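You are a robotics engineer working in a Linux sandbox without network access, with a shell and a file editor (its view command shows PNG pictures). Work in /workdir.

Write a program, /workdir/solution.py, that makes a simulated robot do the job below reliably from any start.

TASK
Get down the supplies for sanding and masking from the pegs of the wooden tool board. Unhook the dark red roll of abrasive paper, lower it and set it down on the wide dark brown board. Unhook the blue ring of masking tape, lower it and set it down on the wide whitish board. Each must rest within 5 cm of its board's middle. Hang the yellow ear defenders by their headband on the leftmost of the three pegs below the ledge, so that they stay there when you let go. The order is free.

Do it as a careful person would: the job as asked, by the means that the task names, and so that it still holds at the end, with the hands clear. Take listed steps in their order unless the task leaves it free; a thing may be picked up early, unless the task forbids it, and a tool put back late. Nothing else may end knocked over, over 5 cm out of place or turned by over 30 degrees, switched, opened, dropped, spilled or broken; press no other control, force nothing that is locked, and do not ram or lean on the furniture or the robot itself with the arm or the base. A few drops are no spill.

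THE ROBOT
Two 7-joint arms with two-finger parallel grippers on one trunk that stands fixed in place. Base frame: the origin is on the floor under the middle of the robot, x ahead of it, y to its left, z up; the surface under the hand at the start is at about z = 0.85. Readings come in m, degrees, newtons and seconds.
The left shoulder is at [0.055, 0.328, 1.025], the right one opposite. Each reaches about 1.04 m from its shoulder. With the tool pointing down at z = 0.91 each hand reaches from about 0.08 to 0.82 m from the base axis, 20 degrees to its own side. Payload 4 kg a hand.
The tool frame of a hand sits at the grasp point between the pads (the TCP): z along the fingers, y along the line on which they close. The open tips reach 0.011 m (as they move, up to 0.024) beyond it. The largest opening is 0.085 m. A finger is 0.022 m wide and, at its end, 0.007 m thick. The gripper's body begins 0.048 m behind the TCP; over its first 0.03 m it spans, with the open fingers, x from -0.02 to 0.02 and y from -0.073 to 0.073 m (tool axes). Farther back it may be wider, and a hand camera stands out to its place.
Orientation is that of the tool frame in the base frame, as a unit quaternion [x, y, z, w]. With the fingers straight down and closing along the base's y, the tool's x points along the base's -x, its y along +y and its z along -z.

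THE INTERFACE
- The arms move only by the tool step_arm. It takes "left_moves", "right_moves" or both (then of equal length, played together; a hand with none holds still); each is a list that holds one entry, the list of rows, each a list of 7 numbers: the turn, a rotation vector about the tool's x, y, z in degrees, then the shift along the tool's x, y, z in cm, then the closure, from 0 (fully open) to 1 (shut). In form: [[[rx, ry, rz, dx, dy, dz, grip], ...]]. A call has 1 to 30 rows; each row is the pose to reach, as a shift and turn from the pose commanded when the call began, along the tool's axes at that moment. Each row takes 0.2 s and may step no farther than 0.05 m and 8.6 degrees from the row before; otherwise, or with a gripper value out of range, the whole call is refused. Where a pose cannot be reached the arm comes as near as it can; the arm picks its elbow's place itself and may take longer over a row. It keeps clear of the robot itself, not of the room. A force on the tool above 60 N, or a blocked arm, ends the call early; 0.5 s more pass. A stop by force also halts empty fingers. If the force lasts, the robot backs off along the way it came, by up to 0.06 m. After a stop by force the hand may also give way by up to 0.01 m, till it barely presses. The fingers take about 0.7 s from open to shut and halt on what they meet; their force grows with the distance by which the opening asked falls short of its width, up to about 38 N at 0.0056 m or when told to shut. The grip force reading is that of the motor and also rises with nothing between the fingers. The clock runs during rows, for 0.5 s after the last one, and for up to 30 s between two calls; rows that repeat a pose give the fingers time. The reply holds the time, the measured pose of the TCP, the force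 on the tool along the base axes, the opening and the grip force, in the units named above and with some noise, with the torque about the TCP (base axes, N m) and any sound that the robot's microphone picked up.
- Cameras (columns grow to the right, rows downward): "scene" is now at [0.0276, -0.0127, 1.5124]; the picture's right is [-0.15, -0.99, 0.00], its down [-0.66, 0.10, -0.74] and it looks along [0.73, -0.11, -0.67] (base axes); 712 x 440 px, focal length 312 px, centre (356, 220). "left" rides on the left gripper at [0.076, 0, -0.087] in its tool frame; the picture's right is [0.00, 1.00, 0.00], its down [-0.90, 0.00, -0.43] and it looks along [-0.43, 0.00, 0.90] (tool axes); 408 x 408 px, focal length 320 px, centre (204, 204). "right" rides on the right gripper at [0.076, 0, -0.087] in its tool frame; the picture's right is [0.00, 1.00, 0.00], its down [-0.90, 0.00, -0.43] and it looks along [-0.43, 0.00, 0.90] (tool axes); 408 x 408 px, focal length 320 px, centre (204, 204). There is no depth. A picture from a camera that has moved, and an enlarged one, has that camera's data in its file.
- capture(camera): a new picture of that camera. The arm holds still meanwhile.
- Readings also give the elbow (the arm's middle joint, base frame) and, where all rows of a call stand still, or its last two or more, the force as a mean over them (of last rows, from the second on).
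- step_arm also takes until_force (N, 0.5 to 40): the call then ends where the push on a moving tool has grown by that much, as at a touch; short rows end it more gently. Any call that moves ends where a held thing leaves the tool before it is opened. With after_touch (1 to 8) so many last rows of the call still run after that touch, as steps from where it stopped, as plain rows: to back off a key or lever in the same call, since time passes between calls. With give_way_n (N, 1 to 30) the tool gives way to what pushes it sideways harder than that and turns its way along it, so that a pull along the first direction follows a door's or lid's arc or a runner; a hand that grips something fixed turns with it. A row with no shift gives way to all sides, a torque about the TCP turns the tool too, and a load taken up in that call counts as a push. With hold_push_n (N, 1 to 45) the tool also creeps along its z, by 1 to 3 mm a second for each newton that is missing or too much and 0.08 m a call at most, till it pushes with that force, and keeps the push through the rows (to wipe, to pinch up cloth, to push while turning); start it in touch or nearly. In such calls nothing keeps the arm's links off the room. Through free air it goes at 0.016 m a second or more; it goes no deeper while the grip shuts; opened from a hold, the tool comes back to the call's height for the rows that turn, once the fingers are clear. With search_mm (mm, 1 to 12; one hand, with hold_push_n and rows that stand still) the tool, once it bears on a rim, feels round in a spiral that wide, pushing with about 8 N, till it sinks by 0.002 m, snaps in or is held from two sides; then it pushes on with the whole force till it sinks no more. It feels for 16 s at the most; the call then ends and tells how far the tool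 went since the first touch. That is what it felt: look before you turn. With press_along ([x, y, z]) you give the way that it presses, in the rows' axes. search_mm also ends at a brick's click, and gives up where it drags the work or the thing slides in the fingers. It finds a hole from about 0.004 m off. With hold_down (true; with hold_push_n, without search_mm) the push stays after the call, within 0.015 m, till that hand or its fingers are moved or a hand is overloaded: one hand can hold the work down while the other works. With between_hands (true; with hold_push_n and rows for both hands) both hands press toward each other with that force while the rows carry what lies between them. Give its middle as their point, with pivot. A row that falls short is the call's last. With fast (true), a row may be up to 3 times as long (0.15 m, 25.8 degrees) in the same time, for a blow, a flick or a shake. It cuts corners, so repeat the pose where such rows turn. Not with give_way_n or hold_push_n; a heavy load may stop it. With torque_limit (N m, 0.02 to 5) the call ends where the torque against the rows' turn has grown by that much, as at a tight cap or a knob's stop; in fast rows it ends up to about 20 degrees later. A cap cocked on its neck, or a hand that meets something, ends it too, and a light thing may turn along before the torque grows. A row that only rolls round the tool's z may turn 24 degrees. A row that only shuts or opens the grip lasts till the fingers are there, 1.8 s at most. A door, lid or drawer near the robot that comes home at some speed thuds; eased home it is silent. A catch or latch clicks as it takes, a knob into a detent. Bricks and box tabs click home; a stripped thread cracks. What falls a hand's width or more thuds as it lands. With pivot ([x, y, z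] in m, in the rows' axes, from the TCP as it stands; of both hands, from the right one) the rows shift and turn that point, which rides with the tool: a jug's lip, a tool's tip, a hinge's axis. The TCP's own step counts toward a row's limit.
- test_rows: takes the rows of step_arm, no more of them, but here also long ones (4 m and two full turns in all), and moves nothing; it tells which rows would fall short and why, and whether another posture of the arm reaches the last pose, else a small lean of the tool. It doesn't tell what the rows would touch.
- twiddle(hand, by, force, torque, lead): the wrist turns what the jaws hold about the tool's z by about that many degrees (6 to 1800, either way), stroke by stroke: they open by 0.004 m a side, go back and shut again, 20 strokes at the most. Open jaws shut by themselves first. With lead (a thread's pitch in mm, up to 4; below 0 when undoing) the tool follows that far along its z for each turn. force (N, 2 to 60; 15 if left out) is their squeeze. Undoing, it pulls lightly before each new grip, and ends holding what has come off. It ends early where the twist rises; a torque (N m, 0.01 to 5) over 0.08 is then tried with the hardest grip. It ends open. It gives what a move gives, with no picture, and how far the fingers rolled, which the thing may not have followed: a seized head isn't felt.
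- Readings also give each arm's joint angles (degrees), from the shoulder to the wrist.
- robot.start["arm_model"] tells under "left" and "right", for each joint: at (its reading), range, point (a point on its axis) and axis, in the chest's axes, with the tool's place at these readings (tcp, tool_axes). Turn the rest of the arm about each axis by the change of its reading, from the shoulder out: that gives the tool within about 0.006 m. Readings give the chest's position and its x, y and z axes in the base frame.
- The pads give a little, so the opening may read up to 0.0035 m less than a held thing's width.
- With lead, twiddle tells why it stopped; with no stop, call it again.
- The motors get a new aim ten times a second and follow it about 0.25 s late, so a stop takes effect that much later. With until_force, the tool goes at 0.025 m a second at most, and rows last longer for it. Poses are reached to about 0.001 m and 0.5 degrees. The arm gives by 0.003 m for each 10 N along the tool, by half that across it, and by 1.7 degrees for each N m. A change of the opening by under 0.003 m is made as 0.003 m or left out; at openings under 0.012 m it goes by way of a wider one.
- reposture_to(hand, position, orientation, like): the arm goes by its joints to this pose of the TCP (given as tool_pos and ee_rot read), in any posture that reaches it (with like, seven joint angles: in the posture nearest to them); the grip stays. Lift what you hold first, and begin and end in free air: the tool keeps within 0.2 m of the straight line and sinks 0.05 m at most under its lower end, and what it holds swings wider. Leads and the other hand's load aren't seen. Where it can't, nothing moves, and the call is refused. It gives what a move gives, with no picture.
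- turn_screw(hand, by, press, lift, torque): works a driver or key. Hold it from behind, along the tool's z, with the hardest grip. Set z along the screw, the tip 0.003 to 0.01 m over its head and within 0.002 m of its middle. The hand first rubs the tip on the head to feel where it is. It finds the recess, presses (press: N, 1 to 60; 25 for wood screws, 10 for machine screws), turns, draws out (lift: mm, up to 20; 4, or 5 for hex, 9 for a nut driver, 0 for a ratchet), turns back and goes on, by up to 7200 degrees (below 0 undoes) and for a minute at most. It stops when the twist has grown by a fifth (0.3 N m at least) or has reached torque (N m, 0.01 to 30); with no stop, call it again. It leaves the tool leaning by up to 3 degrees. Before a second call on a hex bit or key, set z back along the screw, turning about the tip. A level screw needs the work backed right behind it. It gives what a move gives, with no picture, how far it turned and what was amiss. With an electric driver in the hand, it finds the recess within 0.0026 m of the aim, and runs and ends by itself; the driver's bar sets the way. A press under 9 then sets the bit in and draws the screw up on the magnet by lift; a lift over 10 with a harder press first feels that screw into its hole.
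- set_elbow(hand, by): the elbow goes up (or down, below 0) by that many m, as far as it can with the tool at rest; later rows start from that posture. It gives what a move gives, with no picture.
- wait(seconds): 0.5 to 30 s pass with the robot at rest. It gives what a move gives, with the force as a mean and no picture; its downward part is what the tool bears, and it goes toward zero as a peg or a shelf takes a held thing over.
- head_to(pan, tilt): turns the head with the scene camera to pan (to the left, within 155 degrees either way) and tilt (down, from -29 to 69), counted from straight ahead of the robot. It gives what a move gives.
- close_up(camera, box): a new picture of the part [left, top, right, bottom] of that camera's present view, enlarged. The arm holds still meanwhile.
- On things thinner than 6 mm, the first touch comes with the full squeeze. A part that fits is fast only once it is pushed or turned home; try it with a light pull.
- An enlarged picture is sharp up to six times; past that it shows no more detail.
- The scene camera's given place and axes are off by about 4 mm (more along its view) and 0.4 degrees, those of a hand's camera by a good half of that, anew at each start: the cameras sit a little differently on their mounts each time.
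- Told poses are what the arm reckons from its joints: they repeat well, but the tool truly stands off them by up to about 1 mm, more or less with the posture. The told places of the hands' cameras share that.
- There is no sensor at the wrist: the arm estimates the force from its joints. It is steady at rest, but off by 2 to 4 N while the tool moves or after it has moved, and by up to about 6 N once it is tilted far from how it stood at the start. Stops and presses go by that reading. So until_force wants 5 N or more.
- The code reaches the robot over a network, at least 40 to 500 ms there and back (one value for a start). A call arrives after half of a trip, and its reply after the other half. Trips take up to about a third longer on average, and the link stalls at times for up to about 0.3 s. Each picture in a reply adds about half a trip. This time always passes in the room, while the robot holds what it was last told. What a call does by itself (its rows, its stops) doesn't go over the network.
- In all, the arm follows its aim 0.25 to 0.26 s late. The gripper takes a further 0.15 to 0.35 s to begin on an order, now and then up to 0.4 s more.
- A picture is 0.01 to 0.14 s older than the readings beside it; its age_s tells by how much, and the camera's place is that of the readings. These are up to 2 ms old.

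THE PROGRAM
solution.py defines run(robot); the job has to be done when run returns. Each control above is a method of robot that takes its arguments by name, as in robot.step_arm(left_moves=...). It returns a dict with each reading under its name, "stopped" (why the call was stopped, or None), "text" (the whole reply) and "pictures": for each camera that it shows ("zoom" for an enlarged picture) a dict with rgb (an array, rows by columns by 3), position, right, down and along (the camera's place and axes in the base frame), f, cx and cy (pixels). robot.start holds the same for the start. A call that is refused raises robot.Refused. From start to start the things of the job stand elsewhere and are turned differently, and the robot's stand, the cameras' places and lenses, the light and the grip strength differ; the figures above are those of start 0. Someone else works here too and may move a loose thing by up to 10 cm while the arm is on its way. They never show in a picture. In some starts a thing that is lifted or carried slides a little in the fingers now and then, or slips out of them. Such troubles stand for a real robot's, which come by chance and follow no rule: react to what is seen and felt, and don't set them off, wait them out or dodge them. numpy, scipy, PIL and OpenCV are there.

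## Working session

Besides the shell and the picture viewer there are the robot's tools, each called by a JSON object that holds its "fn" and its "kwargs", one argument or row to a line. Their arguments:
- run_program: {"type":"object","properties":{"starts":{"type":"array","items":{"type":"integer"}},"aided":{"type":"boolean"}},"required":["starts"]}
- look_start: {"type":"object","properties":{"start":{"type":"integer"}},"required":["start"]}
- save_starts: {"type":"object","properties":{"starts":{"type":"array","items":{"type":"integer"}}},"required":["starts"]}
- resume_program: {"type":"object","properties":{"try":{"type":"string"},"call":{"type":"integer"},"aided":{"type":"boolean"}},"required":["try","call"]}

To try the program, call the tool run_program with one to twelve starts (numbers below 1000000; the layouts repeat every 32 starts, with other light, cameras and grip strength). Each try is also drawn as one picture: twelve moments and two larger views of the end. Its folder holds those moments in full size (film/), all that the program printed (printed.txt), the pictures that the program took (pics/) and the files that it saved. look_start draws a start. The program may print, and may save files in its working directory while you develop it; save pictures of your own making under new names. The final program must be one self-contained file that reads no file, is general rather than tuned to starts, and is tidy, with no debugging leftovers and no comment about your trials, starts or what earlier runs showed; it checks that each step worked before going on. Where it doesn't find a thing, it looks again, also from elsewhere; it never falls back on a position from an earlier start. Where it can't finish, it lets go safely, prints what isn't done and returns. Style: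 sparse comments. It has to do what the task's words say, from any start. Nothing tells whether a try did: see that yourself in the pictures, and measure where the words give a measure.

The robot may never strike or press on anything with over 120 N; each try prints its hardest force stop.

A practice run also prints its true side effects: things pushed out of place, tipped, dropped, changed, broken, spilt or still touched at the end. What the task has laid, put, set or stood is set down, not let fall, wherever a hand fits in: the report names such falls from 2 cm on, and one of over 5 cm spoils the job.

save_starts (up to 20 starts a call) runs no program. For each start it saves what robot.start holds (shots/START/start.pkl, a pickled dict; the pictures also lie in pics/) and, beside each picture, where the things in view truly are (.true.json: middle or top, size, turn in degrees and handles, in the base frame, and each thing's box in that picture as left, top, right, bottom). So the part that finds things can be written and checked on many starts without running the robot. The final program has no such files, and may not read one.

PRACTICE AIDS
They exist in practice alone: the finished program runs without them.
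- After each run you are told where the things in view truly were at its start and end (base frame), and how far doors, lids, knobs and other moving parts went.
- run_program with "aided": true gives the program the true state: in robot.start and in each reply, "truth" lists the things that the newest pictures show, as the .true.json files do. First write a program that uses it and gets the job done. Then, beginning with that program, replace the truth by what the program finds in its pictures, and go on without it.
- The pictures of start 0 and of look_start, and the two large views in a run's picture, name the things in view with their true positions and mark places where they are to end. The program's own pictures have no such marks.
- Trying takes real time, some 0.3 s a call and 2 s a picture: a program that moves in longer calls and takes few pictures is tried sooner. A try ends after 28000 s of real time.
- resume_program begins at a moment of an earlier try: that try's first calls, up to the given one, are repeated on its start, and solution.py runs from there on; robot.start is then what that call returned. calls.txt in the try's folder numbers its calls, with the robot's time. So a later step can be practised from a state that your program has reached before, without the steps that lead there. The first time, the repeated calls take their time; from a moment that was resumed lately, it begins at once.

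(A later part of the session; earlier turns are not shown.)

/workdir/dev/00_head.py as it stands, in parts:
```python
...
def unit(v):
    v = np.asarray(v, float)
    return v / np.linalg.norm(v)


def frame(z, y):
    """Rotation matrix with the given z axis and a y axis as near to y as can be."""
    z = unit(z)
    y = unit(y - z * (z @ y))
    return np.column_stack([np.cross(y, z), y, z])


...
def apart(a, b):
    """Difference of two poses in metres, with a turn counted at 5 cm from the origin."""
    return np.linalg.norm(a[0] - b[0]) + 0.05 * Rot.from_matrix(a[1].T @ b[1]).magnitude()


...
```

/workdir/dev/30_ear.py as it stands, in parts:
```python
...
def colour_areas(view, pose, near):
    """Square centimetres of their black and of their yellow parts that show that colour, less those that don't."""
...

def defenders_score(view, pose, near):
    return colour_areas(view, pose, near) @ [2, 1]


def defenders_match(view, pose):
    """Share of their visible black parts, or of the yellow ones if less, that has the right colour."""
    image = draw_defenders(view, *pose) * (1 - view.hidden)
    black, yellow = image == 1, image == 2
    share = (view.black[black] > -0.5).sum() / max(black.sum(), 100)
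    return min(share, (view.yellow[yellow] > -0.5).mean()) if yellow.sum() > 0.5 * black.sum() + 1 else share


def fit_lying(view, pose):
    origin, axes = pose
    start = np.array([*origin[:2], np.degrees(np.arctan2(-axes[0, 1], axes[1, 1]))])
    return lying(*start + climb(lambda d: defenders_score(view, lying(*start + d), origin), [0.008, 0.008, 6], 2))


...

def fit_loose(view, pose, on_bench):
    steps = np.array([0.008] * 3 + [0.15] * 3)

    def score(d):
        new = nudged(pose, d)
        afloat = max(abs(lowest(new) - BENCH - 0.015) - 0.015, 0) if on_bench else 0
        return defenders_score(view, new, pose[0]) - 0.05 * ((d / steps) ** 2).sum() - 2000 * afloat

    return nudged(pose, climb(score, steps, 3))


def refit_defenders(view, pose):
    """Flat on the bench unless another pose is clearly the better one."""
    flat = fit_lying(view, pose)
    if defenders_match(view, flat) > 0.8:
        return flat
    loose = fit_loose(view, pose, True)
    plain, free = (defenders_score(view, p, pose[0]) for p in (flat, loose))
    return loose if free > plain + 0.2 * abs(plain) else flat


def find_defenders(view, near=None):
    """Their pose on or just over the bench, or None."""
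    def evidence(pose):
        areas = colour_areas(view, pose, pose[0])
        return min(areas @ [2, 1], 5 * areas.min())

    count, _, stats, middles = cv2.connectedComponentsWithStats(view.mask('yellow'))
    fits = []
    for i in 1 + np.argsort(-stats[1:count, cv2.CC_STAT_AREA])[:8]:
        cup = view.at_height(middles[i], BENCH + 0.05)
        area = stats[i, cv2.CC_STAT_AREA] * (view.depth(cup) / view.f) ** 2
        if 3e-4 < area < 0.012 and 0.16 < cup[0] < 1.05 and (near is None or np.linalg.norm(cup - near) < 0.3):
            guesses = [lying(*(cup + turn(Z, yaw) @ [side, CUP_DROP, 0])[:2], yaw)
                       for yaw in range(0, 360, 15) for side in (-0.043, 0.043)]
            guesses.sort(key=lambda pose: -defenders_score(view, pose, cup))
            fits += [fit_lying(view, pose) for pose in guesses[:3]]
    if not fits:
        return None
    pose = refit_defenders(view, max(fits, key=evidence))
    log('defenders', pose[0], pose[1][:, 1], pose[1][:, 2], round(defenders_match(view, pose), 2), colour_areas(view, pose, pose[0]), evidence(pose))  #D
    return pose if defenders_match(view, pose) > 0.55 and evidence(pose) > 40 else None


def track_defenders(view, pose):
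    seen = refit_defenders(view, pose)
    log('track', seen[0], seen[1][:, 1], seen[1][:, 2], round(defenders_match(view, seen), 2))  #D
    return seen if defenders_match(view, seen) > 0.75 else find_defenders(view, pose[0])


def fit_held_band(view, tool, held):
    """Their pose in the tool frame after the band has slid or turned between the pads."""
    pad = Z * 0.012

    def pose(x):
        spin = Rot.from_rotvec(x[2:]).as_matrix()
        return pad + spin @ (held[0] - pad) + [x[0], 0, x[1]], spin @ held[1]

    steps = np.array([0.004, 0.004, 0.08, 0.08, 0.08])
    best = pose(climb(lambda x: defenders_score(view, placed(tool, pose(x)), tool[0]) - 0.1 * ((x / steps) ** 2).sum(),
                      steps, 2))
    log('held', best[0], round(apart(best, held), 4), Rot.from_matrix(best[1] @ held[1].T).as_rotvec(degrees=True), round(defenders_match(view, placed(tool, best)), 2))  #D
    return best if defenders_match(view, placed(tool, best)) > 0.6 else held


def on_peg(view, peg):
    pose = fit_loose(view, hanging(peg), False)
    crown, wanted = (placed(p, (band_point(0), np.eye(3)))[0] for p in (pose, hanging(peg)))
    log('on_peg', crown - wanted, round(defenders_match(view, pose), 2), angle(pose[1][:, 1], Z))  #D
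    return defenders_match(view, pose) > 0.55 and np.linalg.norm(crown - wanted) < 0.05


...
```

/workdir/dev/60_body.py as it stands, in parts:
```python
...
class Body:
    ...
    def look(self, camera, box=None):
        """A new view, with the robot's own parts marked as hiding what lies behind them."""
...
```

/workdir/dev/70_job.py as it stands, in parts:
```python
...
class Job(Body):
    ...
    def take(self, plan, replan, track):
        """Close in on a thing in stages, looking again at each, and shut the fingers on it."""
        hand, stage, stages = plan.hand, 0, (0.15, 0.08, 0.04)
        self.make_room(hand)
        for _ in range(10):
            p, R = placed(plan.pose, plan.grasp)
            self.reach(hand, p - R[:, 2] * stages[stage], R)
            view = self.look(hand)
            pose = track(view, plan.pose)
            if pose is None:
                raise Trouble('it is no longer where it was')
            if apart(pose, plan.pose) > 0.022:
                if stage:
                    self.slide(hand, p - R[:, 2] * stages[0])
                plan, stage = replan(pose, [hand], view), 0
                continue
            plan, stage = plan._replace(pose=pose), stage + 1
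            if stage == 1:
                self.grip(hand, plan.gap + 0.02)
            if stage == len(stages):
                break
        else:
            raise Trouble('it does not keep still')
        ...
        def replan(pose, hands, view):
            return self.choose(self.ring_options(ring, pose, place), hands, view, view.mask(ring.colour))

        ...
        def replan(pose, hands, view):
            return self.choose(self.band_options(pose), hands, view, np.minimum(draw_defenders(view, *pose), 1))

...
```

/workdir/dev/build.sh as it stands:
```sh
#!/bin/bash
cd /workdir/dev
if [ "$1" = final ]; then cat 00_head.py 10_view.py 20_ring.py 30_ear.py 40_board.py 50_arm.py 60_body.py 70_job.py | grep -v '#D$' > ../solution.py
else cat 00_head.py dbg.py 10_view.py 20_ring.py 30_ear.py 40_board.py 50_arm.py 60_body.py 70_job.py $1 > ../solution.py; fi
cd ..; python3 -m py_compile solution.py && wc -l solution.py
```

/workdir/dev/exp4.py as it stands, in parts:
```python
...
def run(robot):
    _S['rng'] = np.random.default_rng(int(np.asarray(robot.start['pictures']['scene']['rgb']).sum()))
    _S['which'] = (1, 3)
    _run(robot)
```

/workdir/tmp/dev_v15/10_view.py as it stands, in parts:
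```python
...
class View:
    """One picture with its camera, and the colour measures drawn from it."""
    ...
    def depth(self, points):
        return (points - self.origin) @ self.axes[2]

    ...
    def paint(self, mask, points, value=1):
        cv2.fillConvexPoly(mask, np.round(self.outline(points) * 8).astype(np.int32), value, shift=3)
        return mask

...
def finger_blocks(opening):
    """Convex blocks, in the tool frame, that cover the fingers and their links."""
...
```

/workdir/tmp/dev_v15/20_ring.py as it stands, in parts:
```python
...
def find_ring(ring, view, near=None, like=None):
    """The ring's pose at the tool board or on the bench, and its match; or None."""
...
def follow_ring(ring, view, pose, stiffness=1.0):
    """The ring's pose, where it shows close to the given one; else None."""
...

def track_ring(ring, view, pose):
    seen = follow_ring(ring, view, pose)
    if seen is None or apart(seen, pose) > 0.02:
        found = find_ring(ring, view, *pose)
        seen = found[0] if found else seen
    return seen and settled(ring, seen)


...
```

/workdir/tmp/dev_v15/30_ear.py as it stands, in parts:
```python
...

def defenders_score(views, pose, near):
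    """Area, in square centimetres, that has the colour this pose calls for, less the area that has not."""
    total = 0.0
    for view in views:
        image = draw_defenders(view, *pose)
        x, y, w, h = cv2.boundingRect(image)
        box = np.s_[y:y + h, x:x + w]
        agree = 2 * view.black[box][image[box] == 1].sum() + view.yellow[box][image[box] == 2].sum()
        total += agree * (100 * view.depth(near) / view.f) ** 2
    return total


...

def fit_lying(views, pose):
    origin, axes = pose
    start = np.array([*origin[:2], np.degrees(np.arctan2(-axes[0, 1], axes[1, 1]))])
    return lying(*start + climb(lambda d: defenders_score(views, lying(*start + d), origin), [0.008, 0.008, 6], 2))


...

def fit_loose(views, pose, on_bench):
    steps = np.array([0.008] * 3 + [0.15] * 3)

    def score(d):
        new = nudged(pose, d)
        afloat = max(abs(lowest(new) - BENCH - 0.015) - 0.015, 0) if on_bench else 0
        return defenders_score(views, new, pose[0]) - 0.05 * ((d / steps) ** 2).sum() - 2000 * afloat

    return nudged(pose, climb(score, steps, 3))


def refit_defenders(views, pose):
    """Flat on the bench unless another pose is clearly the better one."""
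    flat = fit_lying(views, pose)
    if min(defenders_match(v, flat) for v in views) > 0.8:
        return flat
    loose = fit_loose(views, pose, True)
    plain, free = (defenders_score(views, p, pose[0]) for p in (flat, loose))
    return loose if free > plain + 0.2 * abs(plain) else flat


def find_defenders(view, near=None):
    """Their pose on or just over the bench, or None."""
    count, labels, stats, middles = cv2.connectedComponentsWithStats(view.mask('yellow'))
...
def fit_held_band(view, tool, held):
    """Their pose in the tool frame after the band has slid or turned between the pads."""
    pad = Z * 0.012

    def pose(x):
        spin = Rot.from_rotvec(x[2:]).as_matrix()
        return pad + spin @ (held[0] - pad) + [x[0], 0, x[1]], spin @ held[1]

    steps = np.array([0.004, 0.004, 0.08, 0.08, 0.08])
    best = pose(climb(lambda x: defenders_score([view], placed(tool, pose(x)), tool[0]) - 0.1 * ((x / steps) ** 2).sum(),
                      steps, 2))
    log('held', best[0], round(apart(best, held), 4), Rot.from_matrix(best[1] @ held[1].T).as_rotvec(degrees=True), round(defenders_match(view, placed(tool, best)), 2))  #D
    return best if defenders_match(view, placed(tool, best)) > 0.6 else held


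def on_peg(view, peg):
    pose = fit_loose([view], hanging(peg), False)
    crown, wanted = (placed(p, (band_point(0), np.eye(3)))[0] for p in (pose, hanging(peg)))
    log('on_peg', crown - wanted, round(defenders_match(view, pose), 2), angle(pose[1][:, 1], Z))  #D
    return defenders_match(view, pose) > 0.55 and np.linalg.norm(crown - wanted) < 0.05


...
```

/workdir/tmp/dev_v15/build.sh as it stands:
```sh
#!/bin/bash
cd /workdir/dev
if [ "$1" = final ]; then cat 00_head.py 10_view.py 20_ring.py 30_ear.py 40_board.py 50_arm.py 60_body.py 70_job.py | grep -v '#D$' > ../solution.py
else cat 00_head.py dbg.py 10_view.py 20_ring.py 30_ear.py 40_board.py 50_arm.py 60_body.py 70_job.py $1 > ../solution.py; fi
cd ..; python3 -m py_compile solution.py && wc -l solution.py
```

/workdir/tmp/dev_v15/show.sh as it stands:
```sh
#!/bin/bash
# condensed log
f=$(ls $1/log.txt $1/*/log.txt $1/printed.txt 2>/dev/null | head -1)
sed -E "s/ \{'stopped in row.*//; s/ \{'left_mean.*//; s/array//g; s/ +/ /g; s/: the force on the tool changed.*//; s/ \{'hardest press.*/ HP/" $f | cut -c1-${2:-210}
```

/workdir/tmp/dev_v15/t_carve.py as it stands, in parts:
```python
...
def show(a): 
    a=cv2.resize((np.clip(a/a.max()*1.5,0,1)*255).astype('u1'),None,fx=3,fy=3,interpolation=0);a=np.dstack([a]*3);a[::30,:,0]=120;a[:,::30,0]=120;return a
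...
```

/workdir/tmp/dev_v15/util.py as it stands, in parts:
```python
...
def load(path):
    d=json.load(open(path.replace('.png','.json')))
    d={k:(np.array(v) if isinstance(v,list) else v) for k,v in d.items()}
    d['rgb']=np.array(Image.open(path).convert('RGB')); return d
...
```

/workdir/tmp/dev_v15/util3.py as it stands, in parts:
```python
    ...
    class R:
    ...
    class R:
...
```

```bash
cd /workdir; python3 - <<'EOF'
def sub(f,a,b,n=1):
    s=open(f).read(); assert s.count(a)>=1,(f,a); assert n!=1 or s.count(a)==1,(f,a,s.count(a)); open(f,'w').write(s.replace(a,b))
def between(f,a,b,new):
    s=open(f).read(); i=s.index(a); j=s.index(b,i); open(f,'w').write(s[:i]+new+s[j:])
f='dev/30_ear.py'
sub(f,'''def defenders_score(view, pose, near):
    return colour_areas(view, pose, near) @ [2, 1]''','''def defenders_score(views, pose, near):
    return np.mean([colour_areas(view, pose, near) @ [2, 1] for view in views])''')
s=open(f).read()
s=s.replace('def fit_lying(view,','def fit_lying(views,').replace('def fit_loose(view,','def fit_loose(views,')
s=s.replace('defenders_score(view, lying','defenders_score(views, lying').replace('defenders_score(view, new','defenders_score(views, new')
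s=s.replace('defenders_score(view, pose, cup)','defenders_score([view], pose, cup)').replace('fit_lying(view, pose) for','fit_lying([view], pose) for')
s=s.replace('refit_defenders(view, max','refit_defenders([view], max').replace('defenders_score(view, placed','defenders_score([view], placed').replace('fit_loose(view, hanging','fit_loose([view], hanging')
open(f,'w').write(s)
between(f,'def refit_defenders','def find_defenders','''def refit_defenders(views, pose):
    """Flat on the bench unless another pose is clearly the better one."""
    flat = fit_lying(views, pose)
    raised = flat[0] + 0.025 * unit(views[-1].origin - flat[0]), flat[1]
    fits = [flat] + [fit_loose(views, start, True) for start in (pose, raised)]
    scores = [defenders_score(views, fit, pose[0]) for fit in fits]
    log('refit', len(views), np.round(scores, 1), [round(min(defenders_match(v, fit) for v in views), 2) for fit in fits], [fit[0] for fit in fits])  #D
    scores[0] += 0.1 * abs(scores[0])
    return fits[np.argmax(scores)]


''')
between(f,'def track_defenders','def fit_held_band','''def track_defenders(views, pose):
    """Their pose from all these views together. Views from before they were moved are thrown out."""
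    while True:
        seen = refit_defenders(views, pose)
        log('track', seen[0], seen[1][:, 1], seen[1][:, 2], [round(defenders_match(view, seen), 2) for view in views])  #D
        if min(defenders_match(view, seen) for view in views) > 0.75:
            return seen
        if len(views) == 1:
            return find_defenders(views[0], pose[0])
        del views[:-1]


''')
sub('dev/20_ring.py','''def track_ring(ring, view, pose):
    seen = follow_ring(ring, view, pose)
    if seen is None or apart(seen, pose) > 0.02:
        found = find_ring(ring, view, *pose)''','''def track_ring(ring, views, pose):
    seen = follow_ring(ring, views[-1], pose)
    if seen is None or apart(seen, pose) > 0.02:
        found = find_ring(ring, views[-1], *pose)''')
f='dev/70_job.py'
sub(f,'hand, stage, stages = plan.hand, 0, (0.15, 0.08, 0.04)','hand, stage, stages, views = plan.hand, 0, (0.15, 0.08, 0.04), []')
sub(f,'''            view = self.look(hand)
            pose = track(view, plan.pose)''','''            views = views[-3:] + [self.look(hand)]
            pose = track(views, plan.pose)''')
sub(f,'replan(pose, [hand], view), 0','replan(pose, [hand], views[-1]), 0')
EOF
cat > dev/t_d2.py <<'EOF'
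exec(open('/workdir/dev/util3.py').read())
import re, time, subprocess
CAM=np.array([[0,1,0],[-0.903,0,-0.430],[-0.430,0,0.903]])
def hand_view(f,width):
    v=View(load(f)); R=(np.linalg.inv(CAM)@v.axes).T; p=v.origin-R@[0.076,0,-0.087]
    for block in finger_blocks(width):
        part=p+block@R.T; part=part[v.depth(part)>0.005]
        if len(part)>3: v.paint(v.hidden,part)
    return v,p
def nums(s): return [float(x) for x in re.findall(r'-?\d+\.\d*',s)]
def sequences(run):
    L=subprocess.run(['dev/show.sh',run,'200'],capture_output=True,text=True).stdout.splitlines()
    pics=[f for f in sorted(glob.glob(run+'/pics/*.png')) if ('left' in f or 'right' in f)]
    P=[]
    for f in pics:
        d=json.load(open(f[:-4]+'.json')); R=(np.linalg.inv(CAM)@np.array([d[k] for k in('right','down','along')])).T
        P.append(np.array(d['position'])-R@[0.076,0,-0.087])
    seqs=[];k=0;w=0.085;at=None
    for l in L:
        if l.startswith('tip'): seqs.append([]); w=0.085
        if l.startswith('grip') and ' 0.03 ' in l: w=0.03
        if l.startswith('go'): at=nums(l)[:3]
        if l.startswith('play'): at=nums(l)[3:6]
        if l.startswith('track') and seqs:
            for j in range(k,len(pics)):
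                if np.linalg.norm(P[j]-at)<0.004: k=j+1; n=nums(l); seqs[-1].append((pics[j],w,np.array(n[:3]),np.array(n[3:6]),np.array(n[6:9]))); break
    return [s for s in seqs if s]
OUT=[]
def log(*a): OUT.append(a)
if __name__=='__main__':
  for run in sys.argv[1:]:
    for seq in sequences(run):
        print(run,len(seq)); views=[]; pose=seq[0][2],frame(seq[0][4],seq[0][3])
        for f,w,o,y,z in seq[:6]:
            views=views[-3:]+[hand_view(f,w)[0]]; OUT.clear(); t=time.time()
            pose=track_defenders(views,pose) or pose
            for a in OUT:
                if a[0]=='refit': print('   ',os.path.basename(f)[:3],a[1],a[2],a[3],np.round([p[2] for p in a[4]],3),end='')
            print(' ->',pose[0],np.round(pose[1][:,2],2),'old',o,round(time.time()-t,1))
EOF
OMP_NUM_THREADS=1 python3 dev/t_d2.py runs/017_start45 runs/015_start10 runs/016_start18 runs/016_start[0-9] 2>&1 | cut -c1-230
```

```text
runs/017_start45 3
    095 1 [122.2 123.1 122.3] [0.95, 0.95, 0.94] [0.876 0.877 0.88 ] -> [0.3075 0.1771 0.876 ] [ 0.   -0.18  0.98] old [0.3075 0.1771 0.876 ] 0.4
    098 2 [102.  102.8 103. ] [0.95, 0.96, 0.94] [0.876 0.878 0.879] -> [0.3075 0.177  0.876 ] [ 0.   -0.18  0.98] old [0.3079 0.1766 0.876 ] 0.9
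    100 3 [85.3 86.1 85.7] [0.95, 0.95, 0.97] [0.876 0.877 0.877] -> [0.3075 0.1768 0.876 ] [ 0.   -0.18  0.98] old [0.3075 0.1763 0.876 ] 1.9
runs/017_start45 10
    127 1 [ 97.2 160.4 160.3] [0.82, 0.83, 0.84] [0.876 0.911 0.911] -> [0.5209 0.1386 0.9113] [-0.12  0.19  0.97] old [0.5116 0.1409 0.876 ] 0.5
    129 2 [ 79.9 127.8 127.5] [0.83, 0.83, 0.81] [0.876 0.911 0.914] -> [0.5211 0.1387 0.9114] [-0.12  0.19  0.97] old [0.519  0.1398 0.876 ] 0.9
    132 3 [ 69.  111.5 110.7] [0.83, 0.83, 0.81] [0.876 0.91  0.912] -> [0.521  0.1385 0.91  ] [-0.12  0.18  0.98] old [0.5158 0.1427 0.876 ] 1.3
    134 4 [56.6 93.1 93.1] [0.79, 0.83, 0.82] [0.876 0.909 0.909] -> [0.52   0.1392 0.9086] [-0.11  0.17  0.98] old [0.5005 0.146  0.876 ] 1.9
    138 4 [62.  97.2 97.3] [0.76, 0.82, 0.83] [0.876 0.909 0.908] -> [0.5194 0.1392 0.9084] [-0.1   0.18  0.98] old [0.5205 0.1387 0.876 ] 1.9
    140 4 [61.5 97.1 97.2] [0.79, 0.83, 0.84] [0.876 0.909 0.908] -> [0.5184 0.1394 0.9083] [-0.1   0.17  0.98] old [0.5128 0.1427 0.876 ] 2.0
runs/017_start45 4
    167 1 [100.3 163.8 163.1] [0.83, 0.84, 0.83] [0.876 0.91  0.912] -> [0.5184 0.1392 0.9097] [-0.12  0.18  0.98] old [0.5088 0.1422 0.876 ] 0.4
    169 2 [ 80.3 128.5 128.2] [0.84, 0.84, 0.85] [0.876 0.91  0.908] -> [0.5186 0.1393 0.9099] [-0.12  0.18  0.98] old [0.5157 0.1424 0.876 ] 0.9
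    173 3 [ 70.3 114.1 114.2] [0.84, 0.84, 0.84] [0.876 0.909 0.909] -> [0.5187 0.1391 0.9093] [-0.11  0.18  0.98] old [0.5144 0.1433 0.876 ] 1.3
    175 4 [57.6 96.3 96.3] [0.83, 0.84, 0.84] [0.876 0.908 0.908] -> [0.5182 0.1392 0.9084] [-0.1   0.17  0.98] old [0.5037 0.1449 0.876 ] 2.0
runs/017_start45 5
    195 1 [ 82.2  85.1 152.1] [0.74, 0.73, 0.84] [0.876 0.877 0.91 ] -> [0.5133 0.1387 0.9101] [-0.11  0.19  0.98] old [0.5198 0.1361 0.876 ] 0.5
    197 2 [ 77.3 127.8 128. ] [0.75, 0.8, 0.81] [0.876 0.915 0.916] -> [0.5181 0.1354 0.9162] [-0.13  0.21  0.97] old [0.5186 0.1417 0.876 ] 1.0
    199 3 [ 74.4 120.5 120.4] [0.74, 0.8, 0.79] [0.876 0.915 0.915] -> [0.5186 0.1355 0.9147] [-0.11  0.21  0.97] old [0.5146 0.1432 0.876 ] 1.3
    202 4 [ 65.8 111.  111.3] [0.75, 0.8, 0.8] [0.876 0.913 0.912] -> [0.518  0.1365 0.9121] [-0.1   0.2   0.97] old [0.513  0.1487 0.876 ] 1.9
    204 4 [ 61.9 104.9 104.9] [0.89, 0.93, 0.93] [0.876 0.908 0.908] -> [0.5166 0.1388 0.9079] [-0.09  0.18  0.98] old [0.514  0.1577 0.876 ] 2.1
runs/017_start45 9
    224 1 [ 84.5  87.8 152.5] [0.74, 0.73, 0.85] [0.876 0.879 0.91 ] -> [0.5137 0.1383 0.9103] [-0.11  0.18  0.98] old [0.5199 0.1342 0.876 ] 0.5
    226 2 [ 77.6 128.6 128.5] [0.76, 0.81, 0.81] [0.876 0.915 0.916] -> [0.5179 0.1352 0.9152] [-0.12  0.22  0.97] old [0.5181 0.1427 0.876 ] 1.0
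    229 3 [ 61.2 106.7 106.7] [0.76, 0.82, 0.83] [0.876 0.913 0.912] -> [0.5176 0.1362 0.9128] [-0.12  0.19  0.98] old [0.5146 0.1474 0.876 ] 1.6
    231 4 [49.9 96.4 96.4] [0.77, 0.83, 0.83] [0.876 0.91  0.91 ] -> [0.5166 0.1377 0.9098] [-0.09  0.18  0.98] old [0.5128 0.162  0.876 ] 2.4
    235 4 [51.  96.2 96.2] [0.76, 0.83, 0.83] [0.876 0.911 0.911] -> [0.5165 0.1378 0.9106] [-0.09  0.17  0.98] old [0.5121 0.1399 0.9097] 2.2
    237 4 [54.  92.9 93.1] [0.73, 0.82, 0.82] [0.876 0.909 0.909] -> [0.5155 0.1392 0.9088] [-0.06  0.17  0.98] old [0.5181 0.138  0.876 ] 2.4
runs/017_start45 7
    264 1 [ 83.2  85.7 151.8] [0.75, 0.75, 0.86] [0.876 0.878 0.909] -> [0.5118 0.1399 0.909 ] [-0.1   0.18  0.98] old [0.5183 0.1359 0.876 ] 0.4
    267 2 [ 59.7 103.7 103.9] [0.83, 0.85, 0.85] [0.876 0.909 0.908] -> [0.5117 0.1398 0.9079] [-0.1   0.17  0.98] old [0.504 0.146 0.876] 0.9
    269 3 [40.7 72.1 72. ] [0.64, 0.63, 0.63] [0.876 0.909 0.91 ]    269 1 [14.1 38.5 39.3] [0.9, 0.87, 0.89] [0.876 0.912 0.91 ] -> [0.5067 0.1341 0.91  ] [ 0.02 -0.01  1.  ] old [0.4939 0.1624 0.876 ] 2.0
    272 2 [38.7 67.7 67.7] [0.57, 0.71, 0.71] [0.876 0.915 0.915]    272 1 [ 80.2 122.9 123.1] [0.89, 0.97, 0.98] [0.876 0.911 0.908] -> [0.5161 0.14   0.9084] [-0.06  0.19  0.98] old [0.5186 0.144  0.876 ] 1.4
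    274 2 [ 86.9 133.4 133.4] [0.9, 0.96, 0.97] [0.876 0.909 0.909] -> [0.5163 0.1396 0.9087] [-0.05  0.19  0.98] old [0.5142 0.146  0.876 ] 0.9
    277 3 [ 72.4 118.7 118.4] [0.88, 0.95, 0.95] [0.876 0.908 0.908] -> [0.5163 0.14   0.9077] [-0.05  0.18  0.98] old [0.5131 0.1538 0.876 ] 1.4
runs/017_start45 4
    298 1 [ 96.6 161.4 161.9] [0.83, 0.86, 0.86] [0.876 0.906 0.906] -> [0.5114 0.1417 0.9064] [-0.06  0.17  0.98] old [0.5028 0.1455 0.876 ] 0.5
    300 2 [ 84.1 135.  134.9] [0.79, 0.85, 0.85] [0.876 0.909 0.91 ] -> [0.513  0.1403 0.9092] [-0.07  0.19  0.98] old [0.5154 0.1421 0.876 ] 1.0
    304 3 [ 67.2 113.9 113.7] [0.79, 0.86, 0.85] [0.876 0.908 0.909] -> [0.5129 0.1404 0.9085] [-0.07  0.18  0.98] old [0.5089 0.1481 0.876 ] 1.4
    306 4 [ 57.4 103.5 103.4] [0.81, 0.86, 0.85] [0.876 0.908 0.908] -> [0.5133 0.1405 0.9082] [-0.07  0.18  0.98] old [0.5023 0.1563 0.876 ] 1.9
runs/015_start10 3
    091 1 [125.9 127.8 125.7] [0.94, 0.94, 0.94] [0.876 0.88  0.887] -> [0.3357 0.1075 0.876 ] [-0.18 -0.04  0.98] old [0.3355 0.1075 0.876 ] 0.5
    094 2 [ 99.7 101.3 101.2] [0.94, 0.94, 0.94] [0.876 0.879 0.881] -> [0.3357 0.1072 0.876 ] [-0.18 -0.04  0.98] old [0.3356 0.1068 0.876 ] 0.9
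    096 3 [78.8 80.  80. ] [0.89, 0.88, 0.88] [0.876 0.879 0.88 ] -> [0.3359 0.1068 0.876 ] [-0.18 -0.04  0.98] old [0.336 0.106 0.876] 1.5
runs/015_start10 6
    134 1 [ 41.9 133.7 133.8] [0.63, 0.96, 0.96] [0.876 0.901 0.902] -> [0.5485 0.1972 0.9016] [-0.32 -0.09  0.94] old [0.5516 0.2029 0.8913] 0.5
    138 2 [30.2 99.7 99.4] [0.63, 0.96, 0.96] [0.876 0.902 0.902] -> [0.5485 0.197  0.9017] [-0.32 -0.09  0.94] old [0.5487 0.1971 0.9021] 1.0
    140 3 [26.2 81.7 81.7] [0.62, 0.96, 0.96] [0.876 0.902 0.902] -> [0.5485 0.1971 0.9016] [-0.32 -0.09  0.94] old [0.5499 0.2093 0.876 ] 1.5
    143 4 [37.2 88.2 88. ] [0.62, 0.8, 0.81] [0.876 0.899 0.897] -> [0.5493 0.1989 0.8993] [-0.31 -0.1   0.95] old [0.5464 0.2108 0.876 ] 2.0
    146 4 [42.4 88.  88. ] [0.64, 0.87, 0.87] [0.876 0.9   0.899] -> [0.5509 0.2013 0.8996] [-0.31 -0.09  0.95] old [0.5411 0.2108 0.876 ] 1.7
    149 4 [41.9 89.  89. ] [0.69, 0.82, 0.82] [0.876 0.902 0.902] -> [0.5518 0.2017 0.9019] [-0.33 -0.08  0.94] old [0.5412 0.2131 0.876 ] 1.9
runs/016_start18 6
    093 1 [117.9 119.3 118.8] [0.96, 0.96, 0.96] [0.876 0.879 0.882] -> [ 0.3414 -0.035   0.876 ] [-0.11 -0.15  0.98] old [ 0.3414 -0.035   0.876 ] 0.4
    096 2 [25.5 26.4 26.2] [0.17, 0.17, 0.17] [0.876 0.878 0.878]    096 1 [26.7 34.  27. ] [0.91, 0.95, 0.93] [0.876 0.887 0.88 ] -> [0.3673 0.0437 0.8874] [-0.07 -0.19  0.98] old [0.3768 0.0483 0.876 ] 1.6
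    099 2 [91.  92.8 92.9] [0.91, 0.92, 0.92] [0.876 0.879 0.879] -> [0.3741 0.0498 0.876 ] [-0.1  -0.15  0.98] old [0.3736 0.0495 0.876 ] 1.0
    102 3 [111.5 112.3 112.3] [0.9, 0.92, 0.91] [0.876 0.878 0.878] -> [0.3737 0.0495 0.876 ] [-0.1  -0.15  0.98] old [0.3738 0.0491 0.876 ] 1.1
    105 4 [102.4 103.4 103.5] [0.9, 0.91, 0.91] [0.876 0.878 0.878] -> [0.3737 0.0495 0.876 ] [-0.1  -0.15  0.98] old [0.3736 0.0491 0.876 ] 1.6
    107 4 [101.6 102.1 102.1] [0.9, 0.91, 0.91] [0.876 0.878 0.878] -> [0.3738 0.049  0.876 ] [-0.1  -0.15  0.98] old [0.3742 0.0482 0.876 ] 1.7
runs/016_start0 3
    090 1 [103.2 103.8 103.5] [0.91, 0.92, 0.92] [0.876 0.876 0.876] -> [0.3235 0.1651 0.876 ] [0.04 0.18 0.98] old [0.3233 0.1651 0.876 ] 0.4
    093 2 [79.8 80.  80.1] [0.89, 0.89, 0.89] [0.876 0.876 0.876] -> [0.3235 0.1647 0.876 ] [0.04 0.18 0.98] old [0.3234 0.1641 0.876 ] 0.8
    095 3 [61.8 61.8 61.8] [0.83, 0.83, 0.83] [0.876 0.876 0.876] -> [0.3234 0.1645 0.876 ] [0.04 0.18 0.98] old [0.3233 0.1642 0.876 ] 1.3
runs/016_start1 3
    089 1 [123.6 125.3 125.3] [0.94, 0.95, 0.94] [0.876 0.878 0.881] -> [0.3023 0.2521 0.876 ] [-0.1  -0.15  0.98] old [0.3024 0.2522 0.876 ] 0.5
    092 2 [100.4 101.4 101.2] [0.94, 0.95, 0.95] [0.876 0.878 0.879] -> [0.3023 0.2521 0.876 ] [-0.1  -0.15  0.98] old [0.3024 0.2526 0.876 ] 0.9
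    094 3 [82.3 83.2 83.1] [0.94, 0.94, 0.94] [0.876 0.878 0.878] -> [0.3025 0.2524 0.876 ] [-0.1  -0.16  0.98] old [0.3028 0.2525 0.876 ] 1.3
runs/016_start2 3
    090 1 [129.1 130.8 130.7] [0.97, 0.96, 0.96] [0.876 0.879 0.879] -> [0.3113 0.1122 0.876 ] [-0.07 -0.17  0.98] old [0.3114 0.1124 0.876 ] 0.4
    093 2 [102.2 103.7 103.2] [0.97, 0.96, 0.97] [0.876 0.879 0.879] -> [0.3111 0.1129 0.876 ] [-0.07 -0.17  0.98] old [0.3114 0.1131 0.876 ] 0.8
    095 3 [83.2 84.2 84.1] [0.96, 0.95, 0.95] [0.876 0.878 0.878] -> [0.3111 0.113  0.876 ] [-0.07 -0.17  0.98] old [0.3112 0.1131 0.876 ] 1.5
runs/016_start3 3
    091 1 [103.5 103.6 103.5] [0.94, 0.94, 0.95] [0.876 0.877 0.877] -> [0.3881 0.0868 0.876 ] [ 0.04 -0.18  0.98] old [0.3881 0.0868 0.876 ] 0.5
    094 2 [84.8 84.9 84.7] [0.94, 0.95, 0.95] [0.876 0.876 0.877] -> [0.3884 0.0865 0.876 ] [ 0.04 -0.18  0.98] old [0.3886 0.086  0.876 ] 0.8
    096 3 [69.6 69.9 69.7] [0.94, 0.94, 0.94] [0.876 0.876 0.876] -> [0.3886 0.0863 0.876 ] [ 0.04 -0.18  0.98] old [0.389  0.0856 0.876 ] 1.3
runs/016_start5 3
    090 1 [106.6 106.6 106.4] [0.93, 0.93, 0.92] [0.876 0.876 0.877] -> [ 0.3428 -0.1272  0.876 ] [0.09 0.16 0.98] old [ 0.3427 -0.1273  0.876 ] 0.4
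    093 2 [87.2 87.2 87.2] [0.93, 0.92, 0.92] [0.876 0.876 0.876] -> [ 0.3428 -0.127   0.876 ] [0.09 0.16 0.98] old [ 0.3427 -0.1269  0.876 ] 0.8
    095 3 [68.5 68.5 68.4] [0.88, 0.88, 0.88] [0.876 0.876 0.876] -> [ 0.3426 -0.1269  0.876 ] [0.09 0.16 0.98] old [ 0.3426 -0.1268  0.876 ] 1.3
runs/016_start7 3
    092 1 [107.3 107.2 105.7] [0.92, 0.92, 0.92] [0.876 0.876 0.878] -> [0.3629 0.0648 0.876 ] [ 0.13 -0.13  0.98] old [0.363  0.0643 0.876 ] 0.4
    095 2 [86.7 86.5 85.8] [0.92, 0.92, 0.92] [0.876 0.876 0.877] -> [0.3631 0.0642 0.876 ] [ 0.13 -0.13  0.98] old [0.3627 0.0644 0.876 ] 1.0
    097 3 [68.9 68.8 68.8] [0.88, 0.88, 0.89] [0.876 0.876 0.877] -> [0.3631 0.0642 0.876 ] [ 0.13 -0.13  0.98] old [0.3629 0.0643 0.876 ] 1.3
runs/016_start8 3
    090 1 [96.8 98.9 98.5] [0.92, 0.93, 0.93] [0.876 0.88  0.881] -> [0.4316 0.0936 0.876 ] [ 0.16 -0.09  0.98] old [0.4316 0.0936 0.876 ] 0.4
    093 2 [76.5 78.7 78.7] [0.9, 0.92, 0.93] [0.876 0.88  0.879] -> [0.4316 0.0936 0.876 ] [ 0.16 -0.09  0.98] old [0.4322 0.0943 0.876 ] 0.8
    095 3 [60.5 62.4 62.4] [0.88, 0.9, 0.91] [0.876 0.879 0.879] -> [0.432  0.0937 0.876 ] [ 0.16 -0.09  0.98] old [0.4323 0.0936 0.876 ] 1.3
runs/016_start9 3
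    089 1 [114.9 115.9 114.8] [0.92, 0.92, 0.92] [0.876 0.878 0.881] -> [0.3184 0.3008 0.876 ] [0.06 0.17 0.98] old [0.3186 0.3005 0.876 ] 0.4
    092 2 [92.3 93.6 93.5] [0.92, 0.92, 0.92] [0.876 0.879 0.879] -> [0.3183 0.3003 0.876 ] [0.06 0.17 0.98] old [0.3183 0.3003 0.876 ] 0.9
    094 3 [71.4 72.4 72.5] [0.87, 0.88, 0.88] [0.876 0.878 0.878] -> [0.3183 0.3003 0.876 ] [0.06 0.17 0.98] old [0.3186 0.3002 0.876 ] 1.3
```

```bash
cd /workdir; sed -i 's/scores\[0\] += 0.1 \* abs/scores[0] += 0.07 * abs/' dev/30_ear.py; sed -i "s/_S\['which'\] = (1, 3)/_S['which'] = (3, 4)/" dev/exp4.py; dev/build.sh exp4.py
```

```text
1378 solution.py
```

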